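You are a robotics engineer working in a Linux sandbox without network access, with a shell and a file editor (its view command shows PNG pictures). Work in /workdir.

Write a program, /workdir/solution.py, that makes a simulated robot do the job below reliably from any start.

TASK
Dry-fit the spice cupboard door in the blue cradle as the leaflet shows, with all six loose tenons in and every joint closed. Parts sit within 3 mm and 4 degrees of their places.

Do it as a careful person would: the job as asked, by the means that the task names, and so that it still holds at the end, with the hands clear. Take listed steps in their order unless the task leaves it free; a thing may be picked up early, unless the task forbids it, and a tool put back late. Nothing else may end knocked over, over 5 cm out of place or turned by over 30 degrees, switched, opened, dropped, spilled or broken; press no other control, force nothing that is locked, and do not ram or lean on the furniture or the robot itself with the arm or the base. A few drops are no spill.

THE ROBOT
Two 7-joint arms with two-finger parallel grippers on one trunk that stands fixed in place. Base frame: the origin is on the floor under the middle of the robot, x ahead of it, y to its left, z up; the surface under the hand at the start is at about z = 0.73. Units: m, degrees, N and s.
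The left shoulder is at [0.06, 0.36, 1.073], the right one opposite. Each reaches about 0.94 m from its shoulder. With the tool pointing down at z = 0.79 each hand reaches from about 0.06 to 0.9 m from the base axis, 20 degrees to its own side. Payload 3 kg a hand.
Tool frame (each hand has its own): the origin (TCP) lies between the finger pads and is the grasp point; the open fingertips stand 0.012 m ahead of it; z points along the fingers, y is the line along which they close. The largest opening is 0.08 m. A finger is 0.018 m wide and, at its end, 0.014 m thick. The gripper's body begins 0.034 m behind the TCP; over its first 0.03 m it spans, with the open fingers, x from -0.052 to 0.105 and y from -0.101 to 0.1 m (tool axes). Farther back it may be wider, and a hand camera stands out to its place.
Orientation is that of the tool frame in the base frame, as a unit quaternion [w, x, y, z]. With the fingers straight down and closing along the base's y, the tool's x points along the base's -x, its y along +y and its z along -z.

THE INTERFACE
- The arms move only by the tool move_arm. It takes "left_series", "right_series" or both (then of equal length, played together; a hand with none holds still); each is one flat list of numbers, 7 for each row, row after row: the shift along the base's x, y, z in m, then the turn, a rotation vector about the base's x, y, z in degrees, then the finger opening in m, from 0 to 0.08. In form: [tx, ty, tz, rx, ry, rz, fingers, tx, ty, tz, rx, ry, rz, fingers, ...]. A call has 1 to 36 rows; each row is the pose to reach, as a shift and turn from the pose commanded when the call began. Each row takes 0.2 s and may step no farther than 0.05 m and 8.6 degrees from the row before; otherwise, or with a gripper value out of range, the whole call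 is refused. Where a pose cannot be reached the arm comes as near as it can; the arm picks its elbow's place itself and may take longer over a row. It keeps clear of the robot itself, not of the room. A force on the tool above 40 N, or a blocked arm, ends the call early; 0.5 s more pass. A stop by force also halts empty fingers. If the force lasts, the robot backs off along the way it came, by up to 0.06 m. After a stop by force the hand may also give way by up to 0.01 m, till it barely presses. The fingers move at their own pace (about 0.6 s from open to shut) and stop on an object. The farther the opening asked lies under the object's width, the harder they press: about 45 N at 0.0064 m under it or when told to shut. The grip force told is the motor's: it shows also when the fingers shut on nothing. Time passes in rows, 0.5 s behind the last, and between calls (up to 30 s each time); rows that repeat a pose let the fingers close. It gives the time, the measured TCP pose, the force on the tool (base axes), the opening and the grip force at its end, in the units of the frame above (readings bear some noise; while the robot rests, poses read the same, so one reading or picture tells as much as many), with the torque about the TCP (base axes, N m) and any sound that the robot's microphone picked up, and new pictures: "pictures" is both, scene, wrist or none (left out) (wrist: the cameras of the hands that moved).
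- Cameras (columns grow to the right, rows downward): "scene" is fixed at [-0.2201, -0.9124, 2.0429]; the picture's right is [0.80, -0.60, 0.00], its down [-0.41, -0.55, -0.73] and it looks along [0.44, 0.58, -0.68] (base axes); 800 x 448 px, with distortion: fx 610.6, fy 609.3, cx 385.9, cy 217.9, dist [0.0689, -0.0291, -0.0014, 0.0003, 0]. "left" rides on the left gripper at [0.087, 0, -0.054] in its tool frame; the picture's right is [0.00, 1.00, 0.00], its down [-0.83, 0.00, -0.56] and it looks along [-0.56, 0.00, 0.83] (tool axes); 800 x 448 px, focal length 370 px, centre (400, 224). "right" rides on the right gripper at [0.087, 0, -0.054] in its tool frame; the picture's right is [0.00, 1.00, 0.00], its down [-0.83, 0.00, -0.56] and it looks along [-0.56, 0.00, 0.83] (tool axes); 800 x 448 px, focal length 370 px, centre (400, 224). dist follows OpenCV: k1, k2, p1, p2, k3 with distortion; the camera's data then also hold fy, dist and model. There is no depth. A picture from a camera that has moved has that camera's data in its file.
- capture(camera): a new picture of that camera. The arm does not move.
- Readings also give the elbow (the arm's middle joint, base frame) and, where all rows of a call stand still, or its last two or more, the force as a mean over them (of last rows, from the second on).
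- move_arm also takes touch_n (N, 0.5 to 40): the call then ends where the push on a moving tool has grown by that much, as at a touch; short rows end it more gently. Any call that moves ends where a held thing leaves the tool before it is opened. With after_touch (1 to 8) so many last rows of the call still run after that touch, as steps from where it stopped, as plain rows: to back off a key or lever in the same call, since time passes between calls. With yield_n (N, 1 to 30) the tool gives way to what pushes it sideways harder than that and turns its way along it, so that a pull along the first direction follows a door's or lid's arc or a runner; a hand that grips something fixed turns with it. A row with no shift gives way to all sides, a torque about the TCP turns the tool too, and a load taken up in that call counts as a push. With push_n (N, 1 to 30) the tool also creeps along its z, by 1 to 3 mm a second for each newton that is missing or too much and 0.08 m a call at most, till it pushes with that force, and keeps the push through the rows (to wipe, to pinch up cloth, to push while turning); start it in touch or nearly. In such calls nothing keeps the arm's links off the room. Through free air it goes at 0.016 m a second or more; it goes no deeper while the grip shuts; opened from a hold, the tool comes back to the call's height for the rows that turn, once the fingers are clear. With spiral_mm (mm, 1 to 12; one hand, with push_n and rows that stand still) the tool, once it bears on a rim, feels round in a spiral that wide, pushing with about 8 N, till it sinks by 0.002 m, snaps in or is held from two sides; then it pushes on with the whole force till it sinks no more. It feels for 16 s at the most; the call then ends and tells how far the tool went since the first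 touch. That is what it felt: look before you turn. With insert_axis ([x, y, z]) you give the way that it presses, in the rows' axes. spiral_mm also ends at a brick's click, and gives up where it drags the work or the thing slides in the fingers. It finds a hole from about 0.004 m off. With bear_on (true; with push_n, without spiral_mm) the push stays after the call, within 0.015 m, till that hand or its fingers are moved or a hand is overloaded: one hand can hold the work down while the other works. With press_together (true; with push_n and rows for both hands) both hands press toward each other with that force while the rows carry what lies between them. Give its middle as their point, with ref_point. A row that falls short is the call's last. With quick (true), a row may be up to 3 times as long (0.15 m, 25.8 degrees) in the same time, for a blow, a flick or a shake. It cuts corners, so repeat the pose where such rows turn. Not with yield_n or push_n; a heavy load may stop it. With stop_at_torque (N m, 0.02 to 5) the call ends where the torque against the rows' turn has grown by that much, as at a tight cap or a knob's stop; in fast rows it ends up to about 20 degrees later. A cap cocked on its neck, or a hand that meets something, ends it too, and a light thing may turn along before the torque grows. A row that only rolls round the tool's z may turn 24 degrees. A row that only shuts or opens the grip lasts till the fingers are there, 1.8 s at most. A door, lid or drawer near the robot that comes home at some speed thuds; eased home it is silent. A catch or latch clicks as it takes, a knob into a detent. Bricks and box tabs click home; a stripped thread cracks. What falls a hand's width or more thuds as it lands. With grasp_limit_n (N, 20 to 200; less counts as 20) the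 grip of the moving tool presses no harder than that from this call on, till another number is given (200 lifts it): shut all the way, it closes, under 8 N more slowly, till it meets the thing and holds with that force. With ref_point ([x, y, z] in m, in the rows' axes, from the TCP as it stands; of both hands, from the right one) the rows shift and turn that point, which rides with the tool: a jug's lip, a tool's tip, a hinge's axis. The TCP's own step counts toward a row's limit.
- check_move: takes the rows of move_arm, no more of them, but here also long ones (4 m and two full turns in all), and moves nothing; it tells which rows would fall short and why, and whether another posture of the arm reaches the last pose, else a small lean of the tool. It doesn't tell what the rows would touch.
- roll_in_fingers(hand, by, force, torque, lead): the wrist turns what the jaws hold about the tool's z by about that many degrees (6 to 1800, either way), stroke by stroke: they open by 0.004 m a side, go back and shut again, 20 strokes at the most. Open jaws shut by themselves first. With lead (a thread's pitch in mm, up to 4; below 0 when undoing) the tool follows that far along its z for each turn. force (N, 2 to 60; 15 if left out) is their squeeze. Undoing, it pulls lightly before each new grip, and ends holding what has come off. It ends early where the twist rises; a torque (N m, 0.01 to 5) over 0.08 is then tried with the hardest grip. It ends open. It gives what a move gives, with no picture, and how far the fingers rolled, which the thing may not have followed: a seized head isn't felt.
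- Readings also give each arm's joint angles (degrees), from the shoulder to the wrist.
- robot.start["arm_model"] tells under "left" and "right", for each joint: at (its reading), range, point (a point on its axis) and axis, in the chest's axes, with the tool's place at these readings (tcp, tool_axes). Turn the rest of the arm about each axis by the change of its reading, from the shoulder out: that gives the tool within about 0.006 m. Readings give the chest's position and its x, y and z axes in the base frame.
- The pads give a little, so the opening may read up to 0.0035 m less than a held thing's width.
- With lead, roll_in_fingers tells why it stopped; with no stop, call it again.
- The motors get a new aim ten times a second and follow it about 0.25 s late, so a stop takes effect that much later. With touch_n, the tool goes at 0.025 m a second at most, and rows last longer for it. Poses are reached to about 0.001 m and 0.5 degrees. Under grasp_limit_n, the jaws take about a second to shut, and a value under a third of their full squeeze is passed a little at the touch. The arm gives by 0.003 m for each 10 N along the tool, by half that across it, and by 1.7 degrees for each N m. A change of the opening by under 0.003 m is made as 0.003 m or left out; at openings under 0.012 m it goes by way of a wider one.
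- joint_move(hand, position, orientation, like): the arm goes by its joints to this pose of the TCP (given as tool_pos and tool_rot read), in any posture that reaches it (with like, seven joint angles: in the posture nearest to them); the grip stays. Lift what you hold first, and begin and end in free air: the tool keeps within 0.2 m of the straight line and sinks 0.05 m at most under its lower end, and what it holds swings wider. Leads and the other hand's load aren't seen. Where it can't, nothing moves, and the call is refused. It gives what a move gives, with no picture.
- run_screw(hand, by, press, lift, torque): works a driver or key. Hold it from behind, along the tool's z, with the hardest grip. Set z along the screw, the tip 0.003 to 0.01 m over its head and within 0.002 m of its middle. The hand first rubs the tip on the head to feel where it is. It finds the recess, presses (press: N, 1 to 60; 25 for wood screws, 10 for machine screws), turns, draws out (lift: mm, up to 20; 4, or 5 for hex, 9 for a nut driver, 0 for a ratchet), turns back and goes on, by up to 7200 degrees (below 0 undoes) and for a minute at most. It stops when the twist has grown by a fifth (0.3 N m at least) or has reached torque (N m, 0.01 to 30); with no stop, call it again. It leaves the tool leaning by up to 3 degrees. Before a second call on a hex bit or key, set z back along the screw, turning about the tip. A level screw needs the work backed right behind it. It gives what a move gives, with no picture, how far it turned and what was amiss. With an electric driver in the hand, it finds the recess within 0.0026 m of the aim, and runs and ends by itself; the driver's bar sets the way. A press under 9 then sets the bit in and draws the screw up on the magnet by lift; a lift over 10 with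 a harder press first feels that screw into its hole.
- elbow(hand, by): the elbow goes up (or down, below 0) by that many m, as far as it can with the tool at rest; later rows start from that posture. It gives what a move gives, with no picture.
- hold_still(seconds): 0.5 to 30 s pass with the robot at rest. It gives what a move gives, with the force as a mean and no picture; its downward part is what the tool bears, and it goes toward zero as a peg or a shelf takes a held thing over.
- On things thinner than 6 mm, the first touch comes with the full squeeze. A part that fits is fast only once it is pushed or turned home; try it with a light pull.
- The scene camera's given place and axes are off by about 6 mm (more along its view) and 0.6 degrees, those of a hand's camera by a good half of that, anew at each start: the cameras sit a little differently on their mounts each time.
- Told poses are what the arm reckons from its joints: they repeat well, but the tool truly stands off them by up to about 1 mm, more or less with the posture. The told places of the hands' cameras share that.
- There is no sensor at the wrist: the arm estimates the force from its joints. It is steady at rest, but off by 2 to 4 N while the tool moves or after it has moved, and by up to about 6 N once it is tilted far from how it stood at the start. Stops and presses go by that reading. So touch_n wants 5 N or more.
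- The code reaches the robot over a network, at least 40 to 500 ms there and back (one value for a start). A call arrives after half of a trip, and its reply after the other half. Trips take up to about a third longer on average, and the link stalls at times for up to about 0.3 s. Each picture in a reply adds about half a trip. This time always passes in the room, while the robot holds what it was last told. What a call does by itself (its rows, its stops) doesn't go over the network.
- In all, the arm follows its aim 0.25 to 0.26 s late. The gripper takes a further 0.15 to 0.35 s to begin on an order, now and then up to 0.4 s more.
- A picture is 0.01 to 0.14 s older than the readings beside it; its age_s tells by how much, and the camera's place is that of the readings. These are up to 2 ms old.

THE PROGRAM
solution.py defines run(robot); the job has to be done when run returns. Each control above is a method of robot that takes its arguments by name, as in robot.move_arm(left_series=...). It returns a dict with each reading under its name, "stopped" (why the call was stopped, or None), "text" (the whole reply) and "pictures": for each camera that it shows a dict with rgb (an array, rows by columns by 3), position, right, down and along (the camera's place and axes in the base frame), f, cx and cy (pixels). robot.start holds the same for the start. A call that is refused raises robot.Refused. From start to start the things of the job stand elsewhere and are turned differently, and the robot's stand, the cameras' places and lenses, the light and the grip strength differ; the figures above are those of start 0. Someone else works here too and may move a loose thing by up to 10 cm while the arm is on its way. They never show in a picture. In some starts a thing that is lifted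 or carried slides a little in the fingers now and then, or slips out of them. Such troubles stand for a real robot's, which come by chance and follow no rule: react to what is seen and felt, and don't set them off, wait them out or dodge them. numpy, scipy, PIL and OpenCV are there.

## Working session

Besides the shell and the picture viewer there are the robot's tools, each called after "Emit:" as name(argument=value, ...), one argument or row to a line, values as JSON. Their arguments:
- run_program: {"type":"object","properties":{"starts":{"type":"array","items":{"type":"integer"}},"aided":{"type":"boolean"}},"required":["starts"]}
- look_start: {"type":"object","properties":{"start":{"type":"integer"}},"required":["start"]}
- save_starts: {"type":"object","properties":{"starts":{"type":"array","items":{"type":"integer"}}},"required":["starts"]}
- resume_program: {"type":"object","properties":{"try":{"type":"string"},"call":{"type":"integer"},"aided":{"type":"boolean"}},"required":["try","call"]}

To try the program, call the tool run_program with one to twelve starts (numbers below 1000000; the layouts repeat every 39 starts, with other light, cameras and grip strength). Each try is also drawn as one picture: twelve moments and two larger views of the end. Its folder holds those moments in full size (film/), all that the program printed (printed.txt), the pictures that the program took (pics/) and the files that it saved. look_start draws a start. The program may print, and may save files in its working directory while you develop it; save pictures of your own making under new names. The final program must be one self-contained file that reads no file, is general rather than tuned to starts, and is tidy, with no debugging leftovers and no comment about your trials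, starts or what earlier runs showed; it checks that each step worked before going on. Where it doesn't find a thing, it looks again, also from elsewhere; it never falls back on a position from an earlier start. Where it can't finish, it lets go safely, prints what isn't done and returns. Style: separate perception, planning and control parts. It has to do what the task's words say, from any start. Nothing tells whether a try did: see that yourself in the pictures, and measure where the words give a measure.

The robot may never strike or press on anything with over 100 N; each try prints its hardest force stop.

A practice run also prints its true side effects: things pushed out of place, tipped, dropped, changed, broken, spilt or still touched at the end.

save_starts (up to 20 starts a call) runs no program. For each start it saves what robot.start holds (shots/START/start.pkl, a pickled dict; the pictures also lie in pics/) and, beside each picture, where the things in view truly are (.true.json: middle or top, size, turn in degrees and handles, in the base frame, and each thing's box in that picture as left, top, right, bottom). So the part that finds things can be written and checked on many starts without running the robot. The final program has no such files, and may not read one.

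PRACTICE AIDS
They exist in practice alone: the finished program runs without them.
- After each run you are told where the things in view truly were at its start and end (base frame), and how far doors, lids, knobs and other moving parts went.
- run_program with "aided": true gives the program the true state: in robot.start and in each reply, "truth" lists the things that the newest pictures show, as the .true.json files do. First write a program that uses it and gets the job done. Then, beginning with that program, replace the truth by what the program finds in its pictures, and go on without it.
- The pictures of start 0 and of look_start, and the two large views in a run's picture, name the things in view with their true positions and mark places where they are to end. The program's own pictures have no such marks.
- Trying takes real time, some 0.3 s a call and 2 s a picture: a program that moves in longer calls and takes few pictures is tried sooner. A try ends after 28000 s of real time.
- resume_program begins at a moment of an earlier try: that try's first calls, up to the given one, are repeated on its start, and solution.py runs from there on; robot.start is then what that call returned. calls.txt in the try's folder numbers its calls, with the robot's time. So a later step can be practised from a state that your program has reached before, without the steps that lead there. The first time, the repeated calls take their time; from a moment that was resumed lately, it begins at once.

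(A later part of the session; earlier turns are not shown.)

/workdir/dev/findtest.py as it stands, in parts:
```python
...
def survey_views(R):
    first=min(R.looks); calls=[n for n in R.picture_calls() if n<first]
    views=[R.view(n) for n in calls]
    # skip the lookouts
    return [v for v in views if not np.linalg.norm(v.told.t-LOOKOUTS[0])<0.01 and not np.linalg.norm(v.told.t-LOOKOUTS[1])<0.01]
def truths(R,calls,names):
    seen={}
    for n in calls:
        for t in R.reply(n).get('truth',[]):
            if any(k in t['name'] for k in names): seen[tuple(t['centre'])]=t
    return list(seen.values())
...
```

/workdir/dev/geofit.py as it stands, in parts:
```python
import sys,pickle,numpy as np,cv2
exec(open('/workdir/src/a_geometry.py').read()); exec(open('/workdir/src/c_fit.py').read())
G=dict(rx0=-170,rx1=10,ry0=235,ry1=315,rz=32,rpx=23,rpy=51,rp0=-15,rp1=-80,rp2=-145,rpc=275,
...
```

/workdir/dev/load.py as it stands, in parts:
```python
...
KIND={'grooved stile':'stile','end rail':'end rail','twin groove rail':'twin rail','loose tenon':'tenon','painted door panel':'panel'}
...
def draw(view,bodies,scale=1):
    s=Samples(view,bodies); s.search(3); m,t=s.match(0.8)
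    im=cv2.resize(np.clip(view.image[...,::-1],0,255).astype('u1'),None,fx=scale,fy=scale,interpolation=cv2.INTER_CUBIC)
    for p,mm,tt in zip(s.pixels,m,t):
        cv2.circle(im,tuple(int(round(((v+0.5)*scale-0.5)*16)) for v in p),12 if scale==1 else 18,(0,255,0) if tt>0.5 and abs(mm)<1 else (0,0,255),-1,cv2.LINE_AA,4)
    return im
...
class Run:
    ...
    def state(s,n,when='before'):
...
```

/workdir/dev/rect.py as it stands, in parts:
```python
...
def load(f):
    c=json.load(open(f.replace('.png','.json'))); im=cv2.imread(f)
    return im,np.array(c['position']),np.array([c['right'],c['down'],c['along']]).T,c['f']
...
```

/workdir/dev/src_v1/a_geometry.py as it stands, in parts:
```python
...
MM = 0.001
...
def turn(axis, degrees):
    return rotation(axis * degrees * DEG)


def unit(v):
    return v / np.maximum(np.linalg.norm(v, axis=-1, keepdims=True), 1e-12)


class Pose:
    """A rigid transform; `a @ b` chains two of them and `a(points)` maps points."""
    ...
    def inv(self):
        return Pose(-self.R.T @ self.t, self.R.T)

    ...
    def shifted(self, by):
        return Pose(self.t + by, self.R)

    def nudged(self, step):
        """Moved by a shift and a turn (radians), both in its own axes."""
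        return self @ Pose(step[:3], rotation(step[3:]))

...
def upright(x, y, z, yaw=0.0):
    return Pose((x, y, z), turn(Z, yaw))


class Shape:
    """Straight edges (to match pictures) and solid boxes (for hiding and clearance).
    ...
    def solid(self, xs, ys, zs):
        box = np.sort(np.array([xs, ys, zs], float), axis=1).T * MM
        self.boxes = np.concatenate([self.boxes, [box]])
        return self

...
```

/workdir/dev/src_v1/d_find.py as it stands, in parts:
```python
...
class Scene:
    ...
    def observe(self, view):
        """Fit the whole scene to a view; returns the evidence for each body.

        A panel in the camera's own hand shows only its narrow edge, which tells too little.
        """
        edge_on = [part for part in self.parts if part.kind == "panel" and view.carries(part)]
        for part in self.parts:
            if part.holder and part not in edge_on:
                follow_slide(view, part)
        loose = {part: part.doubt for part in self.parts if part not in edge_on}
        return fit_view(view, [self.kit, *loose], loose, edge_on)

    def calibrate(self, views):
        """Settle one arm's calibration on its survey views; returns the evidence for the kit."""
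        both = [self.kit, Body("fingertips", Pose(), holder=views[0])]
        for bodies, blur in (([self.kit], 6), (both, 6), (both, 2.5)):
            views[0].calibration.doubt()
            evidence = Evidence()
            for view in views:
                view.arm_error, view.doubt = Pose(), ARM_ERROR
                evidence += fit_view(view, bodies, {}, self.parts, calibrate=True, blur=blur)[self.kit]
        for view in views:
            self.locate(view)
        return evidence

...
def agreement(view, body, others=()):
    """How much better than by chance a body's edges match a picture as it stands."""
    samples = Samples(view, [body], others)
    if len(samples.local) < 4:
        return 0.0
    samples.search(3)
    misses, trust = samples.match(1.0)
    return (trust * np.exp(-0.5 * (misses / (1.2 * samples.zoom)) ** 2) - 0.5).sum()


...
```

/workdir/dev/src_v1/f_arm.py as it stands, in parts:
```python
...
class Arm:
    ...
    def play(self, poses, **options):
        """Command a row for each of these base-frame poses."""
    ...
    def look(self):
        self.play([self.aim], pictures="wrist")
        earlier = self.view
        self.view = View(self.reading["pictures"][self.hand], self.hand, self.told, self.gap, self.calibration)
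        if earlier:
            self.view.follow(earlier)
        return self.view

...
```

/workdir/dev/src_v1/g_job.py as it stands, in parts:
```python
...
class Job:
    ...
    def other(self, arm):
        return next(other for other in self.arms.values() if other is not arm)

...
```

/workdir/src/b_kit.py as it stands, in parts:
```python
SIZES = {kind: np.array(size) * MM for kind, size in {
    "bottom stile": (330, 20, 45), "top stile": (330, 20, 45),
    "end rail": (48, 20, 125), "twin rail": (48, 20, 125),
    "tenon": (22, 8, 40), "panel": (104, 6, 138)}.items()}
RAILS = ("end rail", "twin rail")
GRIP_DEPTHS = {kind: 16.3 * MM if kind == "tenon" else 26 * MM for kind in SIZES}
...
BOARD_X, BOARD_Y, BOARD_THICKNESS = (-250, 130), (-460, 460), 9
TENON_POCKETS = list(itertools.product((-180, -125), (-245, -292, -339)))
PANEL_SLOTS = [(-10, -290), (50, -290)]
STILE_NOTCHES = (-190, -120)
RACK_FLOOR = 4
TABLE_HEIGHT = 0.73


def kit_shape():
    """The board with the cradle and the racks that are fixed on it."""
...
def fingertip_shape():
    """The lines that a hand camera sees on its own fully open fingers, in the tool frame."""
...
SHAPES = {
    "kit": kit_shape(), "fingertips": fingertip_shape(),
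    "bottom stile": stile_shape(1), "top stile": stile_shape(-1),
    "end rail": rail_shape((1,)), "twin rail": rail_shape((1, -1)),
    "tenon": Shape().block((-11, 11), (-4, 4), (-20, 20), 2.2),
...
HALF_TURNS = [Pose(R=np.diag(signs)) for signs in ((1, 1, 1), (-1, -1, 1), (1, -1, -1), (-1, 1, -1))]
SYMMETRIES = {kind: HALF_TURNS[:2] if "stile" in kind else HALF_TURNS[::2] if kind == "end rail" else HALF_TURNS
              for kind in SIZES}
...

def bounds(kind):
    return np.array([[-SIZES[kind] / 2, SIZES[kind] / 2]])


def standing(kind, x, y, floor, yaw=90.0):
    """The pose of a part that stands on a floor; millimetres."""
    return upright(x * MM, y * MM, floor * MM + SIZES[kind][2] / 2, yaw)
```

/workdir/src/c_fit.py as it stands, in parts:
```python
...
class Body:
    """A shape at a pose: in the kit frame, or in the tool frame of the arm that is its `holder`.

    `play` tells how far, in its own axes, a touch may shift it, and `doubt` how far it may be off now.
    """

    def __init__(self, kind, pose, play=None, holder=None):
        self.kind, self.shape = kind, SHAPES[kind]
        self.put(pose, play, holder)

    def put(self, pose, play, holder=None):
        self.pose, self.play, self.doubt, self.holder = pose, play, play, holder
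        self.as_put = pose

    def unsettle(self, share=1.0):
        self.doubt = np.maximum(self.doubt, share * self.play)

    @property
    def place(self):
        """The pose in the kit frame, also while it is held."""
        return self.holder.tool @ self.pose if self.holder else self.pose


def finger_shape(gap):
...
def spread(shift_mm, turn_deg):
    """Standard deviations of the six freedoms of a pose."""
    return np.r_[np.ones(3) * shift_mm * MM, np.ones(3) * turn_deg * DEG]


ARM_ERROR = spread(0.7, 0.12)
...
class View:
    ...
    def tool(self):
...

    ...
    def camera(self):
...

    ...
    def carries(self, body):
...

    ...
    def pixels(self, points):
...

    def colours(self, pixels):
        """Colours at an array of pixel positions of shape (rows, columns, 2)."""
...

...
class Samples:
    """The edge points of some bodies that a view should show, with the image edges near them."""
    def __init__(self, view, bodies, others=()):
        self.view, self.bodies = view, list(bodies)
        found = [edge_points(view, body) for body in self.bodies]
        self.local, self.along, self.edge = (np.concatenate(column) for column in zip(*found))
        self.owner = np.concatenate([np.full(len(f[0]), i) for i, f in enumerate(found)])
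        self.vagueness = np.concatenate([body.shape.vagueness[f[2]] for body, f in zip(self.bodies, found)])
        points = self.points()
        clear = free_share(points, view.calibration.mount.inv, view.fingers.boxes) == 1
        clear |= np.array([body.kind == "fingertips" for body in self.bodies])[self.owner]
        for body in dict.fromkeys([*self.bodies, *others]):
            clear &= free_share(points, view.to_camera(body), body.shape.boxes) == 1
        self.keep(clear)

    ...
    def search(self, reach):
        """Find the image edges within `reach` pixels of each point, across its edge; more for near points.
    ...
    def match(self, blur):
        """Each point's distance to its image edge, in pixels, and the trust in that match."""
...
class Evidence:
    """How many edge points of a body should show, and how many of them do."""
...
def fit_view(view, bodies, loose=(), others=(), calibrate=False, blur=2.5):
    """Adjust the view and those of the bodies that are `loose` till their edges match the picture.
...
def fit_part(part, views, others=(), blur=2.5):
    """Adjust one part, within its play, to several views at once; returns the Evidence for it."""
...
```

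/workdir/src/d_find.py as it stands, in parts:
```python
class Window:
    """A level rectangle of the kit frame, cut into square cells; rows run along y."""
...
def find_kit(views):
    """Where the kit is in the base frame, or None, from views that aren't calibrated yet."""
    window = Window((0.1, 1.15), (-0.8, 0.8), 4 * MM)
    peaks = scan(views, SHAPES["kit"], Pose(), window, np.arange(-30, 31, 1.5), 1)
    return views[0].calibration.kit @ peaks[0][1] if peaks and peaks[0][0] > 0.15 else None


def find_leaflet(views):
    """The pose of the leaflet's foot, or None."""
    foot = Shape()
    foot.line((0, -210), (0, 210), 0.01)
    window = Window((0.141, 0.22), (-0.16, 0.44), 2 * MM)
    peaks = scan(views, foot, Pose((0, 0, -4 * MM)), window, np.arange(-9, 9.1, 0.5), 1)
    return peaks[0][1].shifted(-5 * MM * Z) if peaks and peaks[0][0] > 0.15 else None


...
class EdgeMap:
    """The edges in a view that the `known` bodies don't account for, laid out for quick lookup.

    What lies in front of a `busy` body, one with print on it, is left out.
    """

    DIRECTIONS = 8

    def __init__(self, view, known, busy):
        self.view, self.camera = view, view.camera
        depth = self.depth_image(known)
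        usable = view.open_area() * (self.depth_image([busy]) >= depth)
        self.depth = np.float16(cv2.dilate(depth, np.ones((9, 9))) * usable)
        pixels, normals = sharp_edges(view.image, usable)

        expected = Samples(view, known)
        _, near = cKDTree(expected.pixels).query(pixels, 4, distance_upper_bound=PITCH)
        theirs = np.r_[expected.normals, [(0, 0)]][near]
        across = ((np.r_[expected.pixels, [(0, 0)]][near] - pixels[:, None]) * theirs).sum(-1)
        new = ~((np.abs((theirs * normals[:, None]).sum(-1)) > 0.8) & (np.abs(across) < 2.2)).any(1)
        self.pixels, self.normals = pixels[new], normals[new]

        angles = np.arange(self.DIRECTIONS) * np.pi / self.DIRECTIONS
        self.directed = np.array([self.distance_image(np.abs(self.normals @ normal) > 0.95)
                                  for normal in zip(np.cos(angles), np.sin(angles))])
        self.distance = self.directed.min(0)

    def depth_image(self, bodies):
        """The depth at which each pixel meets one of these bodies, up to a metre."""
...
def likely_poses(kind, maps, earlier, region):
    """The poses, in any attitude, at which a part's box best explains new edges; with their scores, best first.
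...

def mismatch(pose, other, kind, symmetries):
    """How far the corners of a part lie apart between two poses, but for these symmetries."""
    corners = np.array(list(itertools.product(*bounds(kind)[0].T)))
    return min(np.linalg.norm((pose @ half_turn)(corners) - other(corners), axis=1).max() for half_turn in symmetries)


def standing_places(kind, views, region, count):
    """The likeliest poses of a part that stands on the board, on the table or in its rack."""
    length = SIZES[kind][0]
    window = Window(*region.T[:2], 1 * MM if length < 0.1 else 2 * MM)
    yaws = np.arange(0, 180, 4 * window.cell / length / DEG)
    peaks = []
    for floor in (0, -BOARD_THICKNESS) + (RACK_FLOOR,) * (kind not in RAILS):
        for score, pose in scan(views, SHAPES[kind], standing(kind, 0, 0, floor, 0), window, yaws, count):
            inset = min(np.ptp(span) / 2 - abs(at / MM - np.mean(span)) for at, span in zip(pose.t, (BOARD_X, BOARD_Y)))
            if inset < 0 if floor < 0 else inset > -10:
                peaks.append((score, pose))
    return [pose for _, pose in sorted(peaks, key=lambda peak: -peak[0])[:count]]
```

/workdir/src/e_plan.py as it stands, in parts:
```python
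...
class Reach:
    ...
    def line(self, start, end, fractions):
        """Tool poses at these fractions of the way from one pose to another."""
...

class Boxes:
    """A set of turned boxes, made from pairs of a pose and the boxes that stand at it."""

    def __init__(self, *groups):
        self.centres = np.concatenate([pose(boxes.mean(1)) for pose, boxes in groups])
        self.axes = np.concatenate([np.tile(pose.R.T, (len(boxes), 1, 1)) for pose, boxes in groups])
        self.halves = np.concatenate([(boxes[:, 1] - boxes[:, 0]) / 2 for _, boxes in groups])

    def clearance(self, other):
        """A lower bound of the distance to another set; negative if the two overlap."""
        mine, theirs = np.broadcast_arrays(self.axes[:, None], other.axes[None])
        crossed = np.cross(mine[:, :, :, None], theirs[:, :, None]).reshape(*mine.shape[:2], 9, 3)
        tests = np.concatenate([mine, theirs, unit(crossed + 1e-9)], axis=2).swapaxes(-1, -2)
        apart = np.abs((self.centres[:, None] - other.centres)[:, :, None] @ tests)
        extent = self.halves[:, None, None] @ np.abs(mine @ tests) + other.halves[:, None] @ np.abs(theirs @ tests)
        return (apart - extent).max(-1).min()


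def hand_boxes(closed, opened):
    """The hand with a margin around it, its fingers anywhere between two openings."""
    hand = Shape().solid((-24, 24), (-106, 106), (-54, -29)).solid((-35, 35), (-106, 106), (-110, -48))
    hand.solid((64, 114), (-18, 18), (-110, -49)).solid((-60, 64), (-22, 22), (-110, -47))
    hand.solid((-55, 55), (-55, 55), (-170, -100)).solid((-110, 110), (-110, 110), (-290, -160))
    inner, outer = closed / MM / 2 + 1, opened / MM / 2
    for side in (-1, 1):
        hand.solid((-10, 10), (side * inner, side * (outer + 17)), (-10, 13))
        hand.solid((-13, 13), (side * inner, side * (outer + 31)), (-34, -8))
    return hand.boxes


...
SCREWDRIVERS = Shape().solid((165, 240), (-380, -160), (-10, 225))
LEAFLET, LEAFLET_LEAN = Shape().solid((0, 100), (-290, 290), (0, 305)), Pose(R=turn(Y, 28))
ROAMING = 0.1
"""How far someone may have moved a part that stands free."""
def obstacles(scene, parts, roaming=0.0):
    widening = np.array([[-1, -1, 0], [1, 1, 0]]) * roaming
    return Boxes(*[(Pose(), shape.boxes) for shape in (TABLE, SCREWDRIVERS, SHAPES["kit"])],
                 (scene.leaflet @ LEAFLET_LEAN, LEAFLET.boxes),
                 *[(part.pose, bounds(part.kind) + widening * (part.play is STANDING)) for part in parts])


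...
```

```bash
cd /workdir; grep -E "PRESSED.*proud ([2-9]|1[0-9])" runs/01[34]*/log.txt | cut -c6-100; grep -B3 -A12 -E "push -3.0 -> (10|6)\.[0-9]" runs/01[34]*/log.txt | grep -E "===|push|PRESS" | cut -c10-120 | head -30; python3 - <<'E'
import pickle,glob
L=pickle.load(open('/workdir/runs/014_start110/log.pkl','rb'))
print(L['calls'][66][2]['text'][-900:])
E
```

```text
013_start102/log.txt:254 PRESSED left panel proud 11.9
013_start102/log.txt:258 PRESSED left panel proud 14.2
013_start102/log.txt:262 PRESSED left panel proud 11.1
013_start107/log.txt:297 PRESSED left panel proud 15.3
013_start107/log.txt:301 PRESSED left panel proud 15.2
014_start108/log.txt:309 PRESSED upper right tenon proud 2.4
014_start108/log.txt:376 PRESSED top stile proud 12.0
014_start108/log.txt:381 PRESSED top stile proud 11.3
014_start108/log.txt:386 PRESSED top stile proud 12.2
start101/log.txt-314    push 10.1 -> 10.8 off [0.  0.1] F[-1.5, 2.5, 1.5] at [ -0.1 140.6]
start101/log.txt:318    push -3.0 -> 6.4 off [ 0.1 -0.1] F[-1.2, 1.1, 13.3] at [ -0.4 142.5]
start101/log.txt-319    push -12.3 -> 0.4 off [-2.2  0.1] F[0.4, 0.3, 19.1] at [ -0.4 142.5]
start101/log.txt-320    push -18.3 -> 0.1 off [-1.   0.4] F[-2.1, 1.1, 29.3] at [ -0.4 142.5]
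start101/log.txt-321    push -0.4 -> 0.6 off [-0.3  0.4] F[-0.8, 1.5, 2.0] at [ -0.4 142.5]
start101/log.txt-322 PRESSED upper left tenon proud 0.1
start101/log.txt-324 === tenon at [-125.2 -292.2] -> upper middle tenon [0. 0.] by left grasp [180. -10.   0.] 
start105/log.txt-305    push 10.5 -> 11.5 off [-0.3 -0.2] F[-0.5, 0.4, 3.8] at [ -0.3 141.2]
start105/log.txt:309    push -3.0 -> 10.5 off [ 0.7 -0.1] F[0.4, 0.7, 19.4] at [ -0.1 146.2]
start105/log.txt-310    push -10.6 -> 3.0 off [-1.8 -2.2] F[1.2, 0.3, 17.4] at [ -0.1 146.2]
start105/log.txt-311    push -18.9 -> -0.0 off [-1.5 -2.1] F[1.5, -0.3, 24.9] at [ -0.1 146.2]
start105/log.txt-312    push -23.4 -> -0.3 off [-1.5 -1.6] F[1.4, 0.6, 31.1] at [ -0.1 146.2]
start105/log.txt-313    push -0.8 -> 0.5 off [-0.2 -0.7] F[0.2, 0.0, 4.4] at [ -0.1 146.2]
start105/log.txt-314 PRESSED upper left tenon proud -0.3
start105/log.txt-316 === tenon at [-125.  -291.8] -> upper middle tenon [0. 0.] by right grasp [0. 0. 0.] [ 0. 
start105/log.txt-352    push 10.4 -> 11.2 off [-0.2  0.1] F[0.2, 0.4, 2.9] at [  -0.1 -141.4]
start105/log.txt:356    push -3.0 -> 6.9 off [0.7 0.2] F[0.0, -1.5, 16.6] at [   0. -138.]
start105/log.txt-357    push -12.4 -> 0.8 off [-1.8 -0.2] F[-0.2, 0.6, 21.8] at [   0. -138.]
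start105/log.txt-358    push -18.9 -> 0.4 off [-1.2  0.2] F[-0.2, 1.8, 30.6] at [   0. -138.]
start105/log.txt-359    push -0.1 -> 1.2 off [-0.3  0.2] F[-0.3, 0.9, 4.3] at [   0. -138.]
start105/log.txt-360 PRESSED upper right tenon proud 0.4
start105/log.txt-362 === top stile at [-120.5   -0.2] -> top stile [0. 0.] by right grasp [0. 0. 0.] [0.  0.  8
start107/log.txt-288    push 126.5 -> 126.9 off [ 0.3 -0.5] F[0.3, -2.0, -0.2] at [-0.6 66.6]
start107/log.txt:290    push -3.0 -> 10.0 off [2.5 8. ] F[-1.5, 12.4, 22.7] at [-0.6 66.6]
start107/log.txt-291    push 9.5 -> 12.0 off [1.3 3.7] F[1.0, 5.1, 3.8] at [-0.6 66.6]
start107/log.txt-295    push -3.0 -> 15.3 off [1.9 1.6] F[-2.8, 3.5, 27.8] at [-0.1 60. ]
start107/log.txt-296    push 14.8 -> 15.5 off [-0.1  0.2] F[0.4, -0.7, 1.4] at [-0.1 60. ]
start107/log.txt-297 PRESSED left panel proud 15.3
start107/log.txt-299    push -3.0 -> 15.2 off [2.1 1.1] F[-2.0, 3.1, 29.4] at [-0.1 66. ]
start107/log.txt-300    push 14.7 -> 15.5 off [ 0.3 -0.4] F[0.3, -1.9, 0.6] at [-0.1 66. ]
004]
left_contact_force: [-0.1, 0.6, 1.8]
left_torque: [0.01, 0.11, -0.05]
left_finger_gap: 0.0058
left_finger_force: 3.5
left_joint angles: [10.0, 15.6, -2.7, 141.5, 1.3, 22.6, -83.8]
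left_elbow: [0.2231, 0.335, 1.3552]
right_tool_pos: [0.3399, -0.5007, 1.1204]
right_tool_rot: [0.002, -0.383, 0.924, 0.0]
right_contact_force: [-0.7, 3.3, 1.7]
right_torque: [-0.32, 0.0, 0.04]
right_finger_gap: 0.04
right_finger_force: 0.2
right_joint angles: [-17.1, -45.9, -7.8, 151.3, -5.7, 74.2, -66.1]
right_elbow: [-0.106, -0.3211, 1.3519]
left joints allow a turn about the tool's z of: [170.0, -240.0]
chest position: [0.0, -0.0001, 1.073]
chest axes: [[1.0, 0.0, 0.0], [0.0, 1.0, 0.0001], [0.0, -0.0001, 1.0]]
stops so far: 1, the hardest at 40 N
stopped in row 2 (left hand): the force on the tool passed its limit at 40 N (the readings are from after the stop); the commanded pose is now the measured one
```

```bash
cd /workdir; cat > /tmp/s.py <<'E'
import glob,re,numpy as np
S=[]
for d in sorted(glob.glob('/workdir/runs/014*')):
    for l in open(d+'/log.txt'):
        m=re.search(r'^\s*(\d+) look.*kit (\d+)/([\d.]+)',l)
        if m: S.append((float(m.group(3)),int(m.group(2)),d[-3:],m.group(1)))
S.sort(); print(len(S),S[:14]); print(np.percentile([s[0] for s in S],[2,5,10,50,90]), np.percentile([s[1] for s in S],[0,2,5,10,50]))
E
python3 /tmp/s.py
cat > /tmp/s.py <<'E'
__name__='x'
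exec(open('/workdir/dev/findtest.py').read())
R=Run('014_start116'); sc=R.state(min(R.looks),'before')[1]; V=survey_views(R)[:6]
for v in V: fit_view(v,[sc.kit],(),sc.parts)
W=Window((-0.30,-0.12),(0.28,0.5),0.0004); P=np.dstack([W.xy,np.zeros(W.xy.shape[:2])])
ims=[]
for v in V[1:5]:
    im=np.clip(v.colours(v.pixels(v.camera.inv(P)))[...,::-1],0,255).astype('u1').copy()
    for x in range(-300,-120,20): cv2.line(im,(int((x+300)/0.4),0),(int((x+300)/0.4),8),(0,0,255))
    for y in range(280,500,20): cv2.line(im,(0,int((y-280)/0.4)),(8,int((y-280)/0.4)),(0,0,255))
    ims.append(im)
cv2.imwrite('/workdir/v/a.png',np.hstack(ims[:3]))
E
python3 /tmp/s.py
```

```text
606 [(0.35, 505, '108', '97'), (0.37, 811, '108', '291'), (0.43, 162, '108', '322'), (0.43, 887, '108', '245'), (0.46, 734, '108', '74'), (0.49, 160, '113', '329'), (0.51, 143, '115', '327'), (0.58, 157, '109', '357'), (0.59, 424, '108', '81'), (0.59, 1073, '108', '269'), (0.65, 771, '118', '53'), (0.66, 437, '114', '82'), (0.67, 805, '118', '341'), (0.67, 938, '108', '128')]
[0.67 0.72 0.76 0.86 0.94] [ 17.  160.2 321.  390.  661.5]
```

View /workdir/v/a.png

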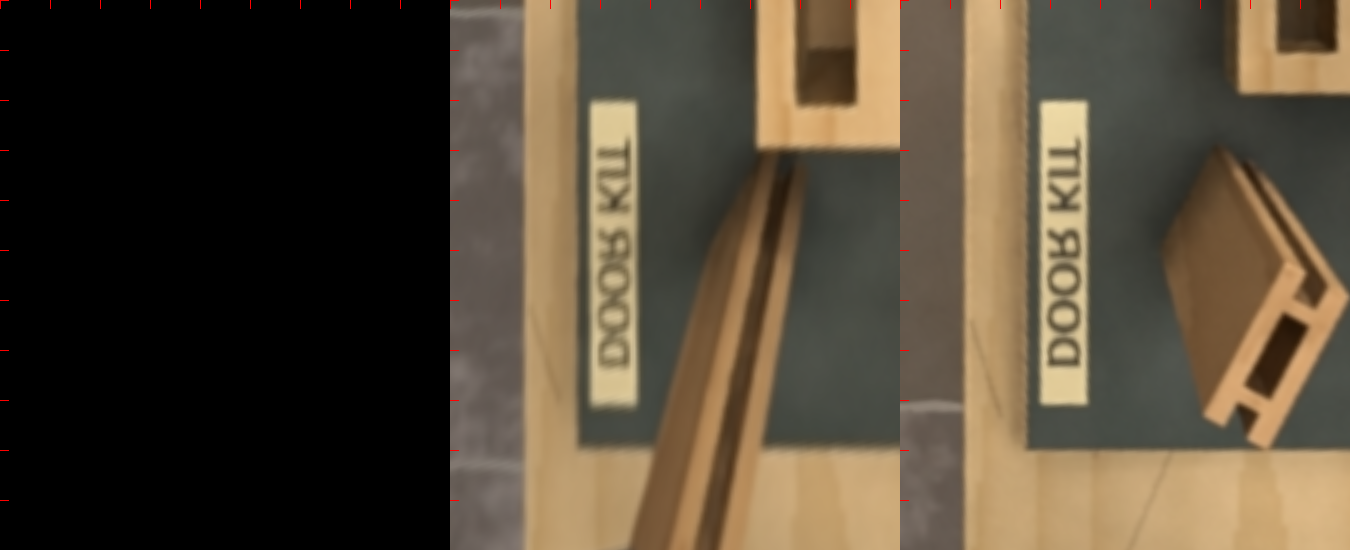

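```bash
cd /workdir; python3 - <<'E'
import re
p='src/b_kit.py'; s=open(p).read()
s=s.replace('''    "kit": kit_shape(), "fingertips": fingertip_shape(),
''','''    "kit": kit_shape(), "fingertips": fingertip_shape(),
    "leaflet": Shape().solid((0, 100), (-290, 290), (0, 305)), "label": Shape().solid((-246, -223), (317, 445), (0, 2)),
''')
s=s.replace('''def bounds(kind):
    return np.array([[-SIZES[kind] / 2, SIZES[kind] / 2]])
''','''def bounds(kind):
    return np.array([[-SIZES[kind] / 2, SIZES[kind] / 2]])


def corners(kind):
    return np.array(list(itertools.product(*bounds(kind)[0].T)))


def mismatch(pose, other, kind, symmetries):
    """How far the corners of a part lie apart between two poses, but for these symmetries."""
    points = corners(kind)
    return min(np.linalg.norm((pose @ half_turn)(points) - other(points), axis=1).max() for half_turn in symmetries)
''')
s+='''

RACK_PLACES = ([("tenon", standing("tenon", x, y, RACK_FLOOR)) for x, y in TENON_POCKETS]
               + [("panel", standing("panel", x, y, RACK_FLOOR)) for x, y in PANEL_SLOTS]
               + [(kind, standing(kind, x, 0, RACK_FLOOR)) for kind, x in STILE_NOTCHES.items()])
RACK_DEPTHS = {"tenon": 15 * MM, "panel": 24 * MM, "bottom stile": 14 * MM, "top stile": 14 * MM}
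'''
s=s.replace('STILE_NOTCHES = (-190, -120)','STILE_NOTCHES = {"bottom stile": -190, "top stile": -120}')
s=s.lstrip('\n'); s='\n'+s
open(p,'w').write(s)

p='src/d_find.py'; s=open(p).read()
a=s.index('def mismatch('); b=s.index('def standing_places(')
s=s[:a]+s[b:]
s=s.replace("What lies in front of a `busy` body, one with print on it, is left out.","The `busy` bodies, those with print on them, are left out.")
s=s.replace("(self.depth_image([busy]) >= depth)","(self.depth_image(busy) >= depth)")
s=s.replace('''    return views[0].calibration.kit @ peaks''','''    return views[0].calibration.kit @ peaks''')
s=s.replace('''    """The pose of the leaflet's foot, or None."""''','''    """The pose of the leaflet, which leans back from its foot, or None."""''')
s=s.replace("return peaks[0][1].shifted(-5 * MM * Z) if peaks","return peaks[0][1].shifted(-5 * MM * Z) @ LEAFLET_LEAN if peaks")
open(p,'w').write(s)

p='src/b_kit.py'; s=open(p).read()
s=s.replace("TABLE_HEIGHT = 0.73\n","TABLE_HEIGHT = 0.73\nLEAFLET_LEAN = Pose(R=turn(Y, 28))\n")
open(p,'w').write(s)

# Boxes belongs to geometry
p='src/e_plan.py'; s=open(p).read()
a=s.index('class Boxes:'); b=s.index('def hand_boxes(')
boxes=s[a:b]; s=s[:a]+s[b:]
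open(p,'w').write(s)
p='src/a_geometry.py'; s=open(p).read()
s=s.rstrip('\n')+'\n\n\n'+boxes.rstrip('\n')+'\n\n'
open(p,'w').write(s)
E
cat > src/d_scene.py <<'E'


STANDING = spread((2, 2, 0.2), (0.1, 0.05, 2))
LYING = spread(1.5, 2)
RACKED = {"tenon": spread((0.4, 0.4, 0.1), (0.7, 0.5, 1)), "panel": spread((1, 1.5, 0.1), (1.5, 0.2, 0.5))}
SEATED = {"bottom stile": spread((1, 0.5, 0.1), (0.3, 0.02, 0.2)), "top stile": spread((1, 0.7, 0.5), (0.5, 0.2, 0.3)),
          "tenon": spread((0.4, 0.3, 0.3), (1, 1, 1)), "panel": spread((1.5, 0.6, 0.2), (0.3, 0.1, 0.4)),
          **dict.fromkeys(RAILS, spread((0.6, 0.5, 0.2), (0.3, 0.2, 1.2)))}
EVERYWHERE = np.array([(-0.38, -0.56, -0.008), (0.2, 0.56, 0.24)])


def agreement(view, body, others):
    """How much better than by chance a body's edges match a picture as it stands."""
    samples = Samples(view, [body], others)
    if not samples.search(3):
        return 0.0
    misses, trust = samples.match(1.0)
    return (trust * np.exp(-0.5 * (misses / (1.2 * samples.zoom)) ** 2) - 0.5).sum()


def best_guess(view, part, guesses, others=()):
    """That pose of a part from which it can be fitted best to a view.

    The guesses are pairs of a pose and a cost for its unlikeliness, the expected one first.
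    """
    trials = {Body(part.kind, pose, part.play, part.holder): cost for pose, cost in guesses}

    def merit(trial):
        return agreement(view, trial, others) - trials[trial]

    finalists = dict.fromkeys([next(iter(trials)), *sorted(trials, key=merit)[-5:]])
    for trial in finalists:
        fit_part(trial, [view], others)
    return max(finalists, key=merit).as_put


def slides(part):
    """Guesses for a held part, which may have slid down or swung in the fingers since they took it."""
    down = unit(-part.holder.tool.R[2] * (1, 0, 1))
    return [(Pose(down * slide, turn(Y, swing)) @ part.as_put, 1.5 * (slide > 0) + 0.7 * abs(swing))
            for slide in np.arange(0, GRIP_DEPTHS[part.kind], MM) for swing in (0, -2, 2, -4, 4, -7, 7, -11, 11)]


def jolts(part):
    """Guesses for a part that may have shifted, or tipped about its foot, by more than its play."""
    foot = Pose(-Z * SIZES[part.kind] / 2 * (part.play is not LYING))
    draws = np.r_[np.zeros((1, 6)), np.random.default_rng(0).normal(size=(200, 6))]
    return [(part.pose @ foot.nudged(1.7 * draw * part.play) @ foot.inv, np.linalg.norm(draw)) for draw in draws]


def at_rest(kind, pose):
    """The body of a part that was seen at a pose: top end up, and plumb if it stands on a floor."""
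    pose = max((pose @ half_turn for half_turn in SYMMETRIES[kind]), key=lambda turned: turned.R[2, 2])
    x, y, foot = pose.t / MM - Z * SIZES[kind] / 2 / MM
    floor = min((-BOARD_THICKNESS, 0, RACK_FLOOR), key=lambda floor: abs(foot - floor))
    if pose.lean < 2.5 and abs(foot - floor) < 2 and kind != "panel":
        return Body(kind, standing(kind, x, y, floor, pose.yaw), STANDING)
    return Body(kind, pose, LYING)


class Scene:
    """The kit and its parts as last seen, and the kinds of the parts whose place isn't known."""

    def __init__(self):
        self.kit = Body("kit", Pose())
        self.parts = [Body(kind, pose, RACKED.get(kind, STANDING)) for kind, pose in RACK_PLACES]
        self.missing = ["end rail", "end rail", "twin rail"]
        self.leaflet = Body("leaflet", upright(BOARD_X[1] * MM + 0.012, 0.13, -BOARD_THICKNESS * MM) @ LEAFLET_LEAN)
        self.first_maps = []

    def calibrate(self, views):
        """Settle one arm's calibration on its survey views; returns the evidence for the kit."""
        both = [self.kit, Body("fingertips", Pose(), holder=views[0])]
        for bodies, blur in (([self.kit], 6), (both, 6), (both, 2.5)):
            views[0].calibration.doubt()
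            evidence = Evidence()
            for view in views:
                view.arm_error, view.doubt = Pose(), ARM_ERROR
                evidence += fit_view(view, bodies, (), self.parts, calibrate=True, blur=blur)[self.kit]
        for view in views:
            view.arm_error, view.doubt = Pose(), ARM_ERROR
            self.locate(view)
        return evidence

    def locate(self, view):
        """Work out from the kit alone where a view was taken; from several guesses if the first fits badly."""
        doubt, fits = view.doubt, []
        for guess in [view.arm_error, Pose(), *(Pose(axis * side * MM) for axis in np.eye(3) for side in (1.5, -1.5))]:
            view.arm_error, view.doubt = guess, ARM_ERROR if fits else doubt
            evidence = fit_view(view, [self.kit], (), self.parts)[self.kit]
            fits.append((evidence.weight - 4 * bool(fits), view.arm_error))
            if evidence.share > 0.68 or evidence.points < 60:
                break
        view.arm_error, view.doubt = max(fits, key=lambda fit: fit[0])[1], doubt

    def observe(self, view):
        """Fit the whole scene to a view; returns the evidence for each body.

        A panel in the camera's own hand shows only its narrow edge, which tells too little.
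        """
        self.locate(view)
        edge_on = [part for part in self.parts if part.kind == "panel" and view.carries(part)]
        loose = [part for part in self.parts if part not in edge_on]
        for part in loose:
            if part.holder:
                part.pose, part.doubt = best_guess(view, part, slides(part)), part.play
        return fit_view(view, [self.kit, *loose], loose, edge_on)

    def around(self, part):
        return [self.kit] + [other for other in self.parts if other is not part]

    def weigh(self, part, views, blur=2.5):
        """Fit one part alone to some views; returns the evidence for it."""
        return fit_part(part, views, self.around(part), blur)

    def catch(self, part, view, hiding=()):
        """Find a part in one view although it may be well off; returns the evidence for it."""
        others = [*self.around(part), *hiding]
        part.pose = best_guess(view, part, jolts(part), others)
        return fit_part(part, [view], others)

    def lose(self, part):
        self.parts.remove(part)
        self.missing.append(part.kind)

    def edge_maps(self, views):
        return [EdgeMap(view, [self.kit, *self.parts], [self.leaflet, Body("label", Pose())]) for view in views]

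    def search(self, views, region=EVERYWHERE, places=()):
        """Look in a region of the views for the missing parts; `places` adds pairs of a kind and a likely pose."""
        maps = self.edge_maps(views)
        for family in (RAILS, ("bottom stile",), ("top stile",), ("panel",), ("tenon",)):
            kinds, shape = [kind for kind in family if kind in self.missing], family[-1]
            if not kinds:
                continue
            count = 2 + sum(map(self.missing.count, kinds))
            guesses = standing_places(shape, views, region, count)
            guesses += [pose for _, pose in likely_poses(shape, maps, self.first_maps, region)[:count + 1]]
            guesses += [pose for kind, pose in (*RACK_PLACES, *places) if kind in family]
            readings = [reading for pose in self.traces(shape, guesses, views)
                        for reading in self.readings(kinds, pose, views)]
            for evidence, part in sorted(readings, key=lambda reading: -reading[0].weight):
                if evidence.proves and part.kind in self.missing and self.has_room(part):
                    self.missing.remove(part.kind)
                    self.parts.append(part)
        self.first_maps = self.first_maps or self.edge_maps(views)

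    def has_room(self, part):
        """Whether no other part is where the core of this one would be."""
        core = Boxes((part.pose, bounds(part.kind) * 0.3 + Z * SIZES[part.kind] * 0.2 * (part.pose.lean < 20)))
        return core.clearance(Boxes(*[(other.place, bounds(other.kind)) for other in self.parts])) > 0

    def traces(self, kind, guesses, views):
        """The distinct poses near these guesses at which something of a kind's size shows."""
        found = []
        for part in (Body(kind, pose, LYING) for pose in guesses):
            if self.has_room(part) and self.weigh(part, views, 4).share > 0.4:
                found.append((self.weigh(part, views).weight, part.pose))
        poses = []
        for _, pose in sorted(found, key=lambda trace: -trace[0]):
            if all(mismatch(pose, other, kind, HALF_TURNS) > 2 * MM for other in poses):
                poses.append(pose)
        return poses

    def readings(self, kinds, pose, views):
        """The evidence for each kind of part, and each way round, that something at a pose may be; with its body."""
        parts = []
        for kind, half_turn in itertools.product(kinds, HALF_TURNS):
            if all(part.kind != kind or mismatch(pose @ half_turn, part.pose, kind, SYMMETRIES[kind]) > 0.01
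                   for part in parts):
                parts.append(at_rest(kind, pose @ half_turn))
        return [(self.weigh(part, views, 1.5), part) for part in parts]
E
python3 - <<'E'
p='/workdir/src/c_fit.py'; s=open(p).read()
s=s.replace('''    @property
    def denies(self):''','''    @property
    def proves(self):
        return self.points >= 40 and self.share >= 0.66

    @property
    def denies(self):''')
open(p,'w').write(s)
p='/workdir/src/e_plan.py'; s=open(p).read()
s=s.replace("LEAFLET, LEAFLET_LEAN = Shape().solid((0, 100), (-290, 290), (0, 305)), Pose(R=turn(Y, 28))\n","")
s=s.replace("(scene.leaflet @ LEAFLET_LEAN, LEAFLET.boxes)","(scene.leaflet.pose, scene.leaflet.shape.boxes)")
open(p,'w').write(s)
E
cat > dev/surveytest.py <<'E'
__name__='x'
exec(open('/workdir/dev/findtest.py').read())
old=Scene.readings
def readings(self,kinds,pose,views):
    r=old(self,kinds,pose,views); LOG.append((pose,r)); return r
Scene.readings=readings
for name in sys.argv[1:]:
    R=Run(name); sc=Scene(); views=survey_views(R); LOG=[]; t0=time.time()
    l=R.looks[min(R.looks)]
    for v in views: sc.locate(v)
    sc.leaflet.pose=find_leaflet(views) or sc.leaflet.pose
    for part in [p for p in sc.parts if 'stile' in p.kind]:
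        e=sc.weigh(part,views)
        if e.share<0.75: sc.lose(part)
    n=len(sc.parts); sc.search(views)
    T=truths(R,[v.call for v in views],['rail','stile'])
    out=[]
    for p in sc.parts[n:]:
        t=min(T,key=lambda t:np.linalg.norm(np.array(t['centre'])-R.origin-p.pose.t)); d=(p.pose.t-(np.array(t['centre'])-R.origin))*1000
        rd=[x for pose,r in LOG for x in r if np.linalg.norm(x[1].pose.t-p.pose.t)<0.004]; rd.sort(key=lambda x:-x[0].weight)
        ok=KIND[t['name']] in p.kind and abs((p.pose.yaw-t['yaw']+(180 if p.kind=='end rail' else 90))%(360 if p.kind=='end rail' else 180)-(180 if p.kind=='end rail' else 90))<5
        out.append('%s%s%s d%.1f %d/%.2f m%s'%('' if ok else 'WRONG(%d,%d) '%(p.pose.yaw,t['yaw']),p.kind[:4],'' if p.play is STANDING else ' LYING',np.linalg.norm(d),rd[0][0].points,rd[0][0].share,[int(rd[0][0].weight-x[0].weight) for x in rd[1:3]]))
    false=[x[0].share for pose,r in LOG for x in r if min(np.linalg.norm(x[1].pose.t-p.pose.t) for p in sc.parts)>0.004]
    print(name[-3:],'%.0fs'%(time.time()-t0),' | '.join(out),sc.missing,'false %.2f'%max(false+[0]),flush=True)
E
python3 dev/surveytest.py 014_start111 014_start114 014_start108
```

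```text
111 25s twin d1.0 863/0.97 m[0, 17] | end  d1.0 526/0.98 m[55, 86] | end  d1.0 467/0.96 m[75, 79] [] false 0.00
114 20s twin d1.1 810/0.91 m[21, 100] | end  d0.9 777/0.91 m[25, 137] | end  d1.0 417/0.94 m[90, 93] [] false 0.00
108 18s end  d1.3 851/0.91 m[14, 116] | twin d0.9 636/0.92 m[6, 43] | end  d1.1 577/0.95 m[132, 133] [] false 0.00
```

```bash
cd /workdir; python3 - <<'E'
p='src/d_scene.py'; s=open(p).read()
a=s.index('    def search(self')
s=s[:a]+'''    def search(self, views, region=EVERYWHERE, places=()):
        """Look in a region of the views for the missing parts; `places` adds pairs of a kind and a likely pose."""
        maps = self.edge_maps(views)
        for family in (RAILS, ("bottom stile",), ("top stile",), ("panel",), ("tenon",)):
            wanted, shape = [kind for kind in self.missing if kind in family], family[-1]
            if wanted:
                guesses = standing_places(shape, views, region, len(wanted) + 2)
                guesses += [pose for _, pose in likely_poses(shape, maps, self.first_maps, region)[:len(wanted) + 3]]
                guesses += [pose for kind, pose in (*RACK_PLACES, *places) if kind in family]
                self.identify(wanted, self.traces(shape, guesses, views)[:len(wanted)], views)
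        self.first_maps = self.first_maps or self.edge_maps(views)

    def traces(self, kind, guesses, views):
        """The distinct poses near these guesses at which something of a kind's size shows, clearest first."""
        found, taken = [], list(self.parts)
        for part in (Body(kind, pose, LYING) for pose in guesses):
            if has_room(part, taken) and self.weigh(part, views, 4).share > 0.4:
                part.pose = self.best_turn(kind, part.pose, views)[1]
                found.append((self.weigh(part, views), part))
        for evidence, part in sorted(found, key=lambda trace: -trace[0].weight):
            if evidence.proves and has_room(part, taken):
                taken.append(part)
        return [part.pose for part in taken[len(self.parts):]]

    def best_turn(self, kind, pose, views):
        """Which way round a part fits best at a pose: the weight of the evidence for that, and the turned pose."""
        options = []
        for half_turn in HALF_TURNS[:1 if SYMMETRIES[kind] is HALF_TURNS else 4]:
            part = Body(kind, pose @ half_turn)
            sets = [Samples(view, [part], self.around(None, pose)) for view in views]
            options.append((sum(samples.evidence()[part].weight for samples in sets if samples.search(3)), part.pose))
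        return max(options, key=lambda option: option[0])

    def identify(self, kinds, poses, views):
        """Share out these kinds among the things found at these poses, as suits the views best."""
        readings = [{kind: self.best_turn(kind, pose, views) for kind in set(kinds)} for pose in poses]
        best = max(itertools.permutations(kinds, len(poses)),
                   key=lambda order: sum(reading[kind][0] for kind, reading in zip(order, readings)))
        for kind, reading in zip(best, readings):
            part = at_rest(kind, reading[kind][1])
            self.weigh(part, views, 1.5)
            self.missing.remove(kind)
            self.parts.append(part)
'''
s=s.replace('''    def around(self, part):
        return [self.kit] + [other for other in self.parts if other is not part]
''','''    def around(self, part):
        return [self.kit] + [other for other in self.parts if other is not part]
''').replace("self.around(None, pose)","self.around(part)")
s=s.replace('''class Scene:''','''def has_room(part, others):
    """Whether none of the others is where the core of this part is, or of its upper half if it stands."""
    core = Boxes((part.pose, bounds(part.kind) * 0.3 + Z * SIZES[part.kind] * 0.3 * part.pose.R[2, 2]))
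    return core.clearance(Boxes(*[(other.place, bounds(other.kind)) for other in others])) > 0


class Scene:''')
open(p,'w').write(s)
E
cat > dev/surveytest.py <<'E'
__name__='x'
exec(open('/workdir/dev/findtest.py').read())
old=Scene.identify
def identify(self,kinds,poses,views):
    for pose in poses:
        w=[]
        for k,h in (('twin rail',0),('end rail',0),('end rail',1)):
            part=Body(k,pose@HALF_TURNS[h]); sets=[Samples(v,[part],self.around(part)) for v in views]
            w.append(sum(s.evidence()[part].weight for s in sets if s.search(3)))
        LOG.append((pose,np.round(np.array(w)-max(w)).astype(int).tolist()))
    old(self,kinds,poses,views)
Scene.identify=identify
for name in sys.argv[1:]:
    R=Run(name); sc=Scene(); views=survey_views(R); LOG=[]; t0=time.time()
    for v in views: sc.locate(v)
    sc.leaflet.pose=find_leaflet(views) or sc.leaflet.pose
    for part in [p for p in sc.parts if 'stile' in p.kind]:
        e=sc.weigh(part,views)
        if e.share<0.75: sc.lose(part)
    n=len(sc.parts); sc.search(views)
    T=truths(R,[v.call for v in views],['rail','stile'])
    out=[]
    for p in sc.parts[n:]:
        t=min(T,key=lambda t:np.linalg.norm(np.array(t['centre'])-R.origin-p.pose.t)); d=(p.pose.t-(np.array(t['centre'])-R.origin))*1000
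        m=[w for pose,w in LOG if np.linalg.norm(pose.t-p.pose.t)<0.004 and 'rail' in p.kind]; e=sc.weigh(p,views,1.5)
        ok=KIND[t['name']] in p.kind and abs((p.pose.yaw-t['yaw']+(180 if p.kind=='end rail' else 90))%(360 if p.kind=='end rail' else 180)-(180 if p.kind=='end rail' else 90))<5
        out.append('%s%s%s d%.1f %d/%.2f %s'%('' if ok else 'WRONG(%d,%d) '%(p.pose.yaw,t['yaw']),p.kind[:4],'' if p.play is STANDING else ' LYING',np.linalg.norm(d),e.points,e.share,m[0] if m else ''))
    print(name[-3:],'%.0fs'%(time.time()-t0),'|'.join(out),sc.missing,flush=True)
E
export OMP_NUM_THREADS=1 OPENBLAS_NUM_THREADS=1; (python3 dev/surveytest.py $(ls runs | grep 013_) > /tmp/o1 2>&1 & python3 dev/surveytest.py $(ls runs | grep 014_) > /tmp/o2 2>&1; wait); cat /tmp/o1 /tmp/o2
```

```text
100 17s twin d1.0 652/0.94 [0, -48, -25]|end  d0.9 597/0.92 [-16, -64, 0]|end  d1.0 525/0.82 [-34, 0, -68] []
101 45s WRONG(179,89) twin LYING d22.8 1049/0.89 [0, -2, -223]|WRONG(11,89) end  LYING d74.7 895/0.91 [0, 0, -198]|end  d0.9 748/0.95 [-18, -110, 0] ['bottom stile']
102 19s twin d0.8 550/0.93 [0, -14, -44]|end  d0.8 610/0.96 [-54, -89, 0]|end  d0.9 417/0.98 [-82, 0, -97] []
103 16s end  d1.0 702/0.97 [-42, 0, -101]|end  d1.0 478/0.93 [-6, -64, 0]|twin d0.9 420/0.85 [0, -28, 0] []
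104 14s twin d0.9 679/0.94 [-1, -62, 0]|end  d0.9 529/0.95 [-50, 0, -71]|end  d1.0 434/0.94 [-20, -44, 0] []
105 24s WRONG(-121,58) end  d1.0 646/0.96 [-8, -102, 0]|WRONG(2,-178) twin d1.2 663/0.92 [-8, -93, 0]|end  d1.0 477/0.95 [-91, 0, -84] []
106 45s WRONG(-6,90) twin LYING d102.4 1054/0.94 [0, -6, -176]|WRONG(-174,-174) end  d1.0 622/0.95 [0, -92, -2]|end  d0.8 771/0.96 [-110, 0, -137]|bott d12.7 2146/0.92  []
107 20s twin d1.0 818/0.92 [0, -84, -28]|end  d0.7 736/0.95 [-27, -130, 0]|end  d1.0 612/0.92 [-106, -124, 0] []
108 18s end  d1.3 852/0.91 [-15, 0, -116]|twin d0.9 632/0.94 [0, -49, -10] ['end rail']
109 20s twin d1.0 781/0.92 [0, -103, -24]|end  d1.3 599/0.96 [-108, 0, -118]|end  d1.1 549/0.89 [-77, -78, 0] []
110 20s twin d1.3 993/0.94 [0, -61, -44]|end  d1.0 725/0.94 [-60, 0, -91]|end  d1.0 475/0.96 [-37, -49, 0] []
111 25s twin d1.0 863/0.97 [0, -98, -16]|end  d1.0 526/0.98 [-56, 0, -88]|end  d1.0 467/0.96 [-75, 0, -79] []
112 22s twin d1.2 607/0.97 [0, -54, -10]|end  d0.9 795/0.94 [-75, 0, -97]|end  d0.9 566/0.94 [-89, 0, -109] []
113 22s twin d1.0 782/0.92 [0, -54, -19]|end  d0.8 652/0.95 [-24, -77, 0]|end  d1.0 540/0.96 [-68, -70, 0] []
114 22s twin d1.1 812/0.91 [0, -104, -18]|end  d0.9 777/0.92 [-24, -132, 0]|end  d1.0 421/0.95 [-94, 0, -98] []
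115 21s twin d1.0 860/0.91 [0, -40, -18]|end  d1.1 584/0.90 [-67, -76, 0]|end  d1.1 630/0.96 [-114, 0, -112] []
116 22s twin d1.1 837/0.97 [0, -130, -14]|end  d0.7 787/0.96 [-26, -140, 0]|end  d1.0 458/0.96 [-76, -80, 0] []
118 23s end  d1.0 912/0.95 [-62, -130, 0]|twin d0.9 755/0.95 [0, -61, -28]|end  d1.1 523/0.94 [-94, 0, -114] []
```

```bash
cd /workdir; cat > /tmp/s.py <<'E'
__name__='x'
exec(open('/workdir/dev/findtest.py').read())
R=Run('013_start105'); sc=Scene(); views=survey_views(R)
for v in views: sc.locate(v)
T=truths(R,[v.call for v in views],['twin'])[0]; c=(np.array(T['centre'])-R.origin)*1000
part=Body('twin rail',standing('twin rail',c[0],c[1],0,T['yaw']),STANDING); print(sc.weigh(part,views).share)
ims=[]
for v in views:
    s=Samples(v,[part],sc.around(part))
    if len(s.local)<40: continue
    row=[]
    for k,h in (('twin rail',0),('end rail',0),('end rail',1)):
        b=Body(k,part.pose@HALF_TURNS[h]); s=Samples(v,[b],sc.around(b)); s.search(3); e=s.evidence()[b]; row.append((e.points,e.agreeing))
    print(row)
    im=draw(v,[part],3); p=v.pixels(v.camera.inv(part.pose.t[None]+Z*0.02))[0]; x0=int(np.clip(p[0]-70,0,660)); y0=int(np.clip(p[1]-90,0,268)); ims.append(im[y0*3:y0*3+540,x0*3:x0*3+420])
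cv2.imwrite('/workdir/v/a.png',np.hstack(ims[:4]))
E
python3 /tmp/s.py
```

```text
0.964573268921095
[(116, 112), (86, 80), (120, 113)]
[(161, 155), (122, 111), (161, 156)]
[(126, 118), (90, 84), (130, 122)]
[(98, 97), (94, 91), (112, 110)]
[(83, 80), (44, 37), (86, 81)]
```

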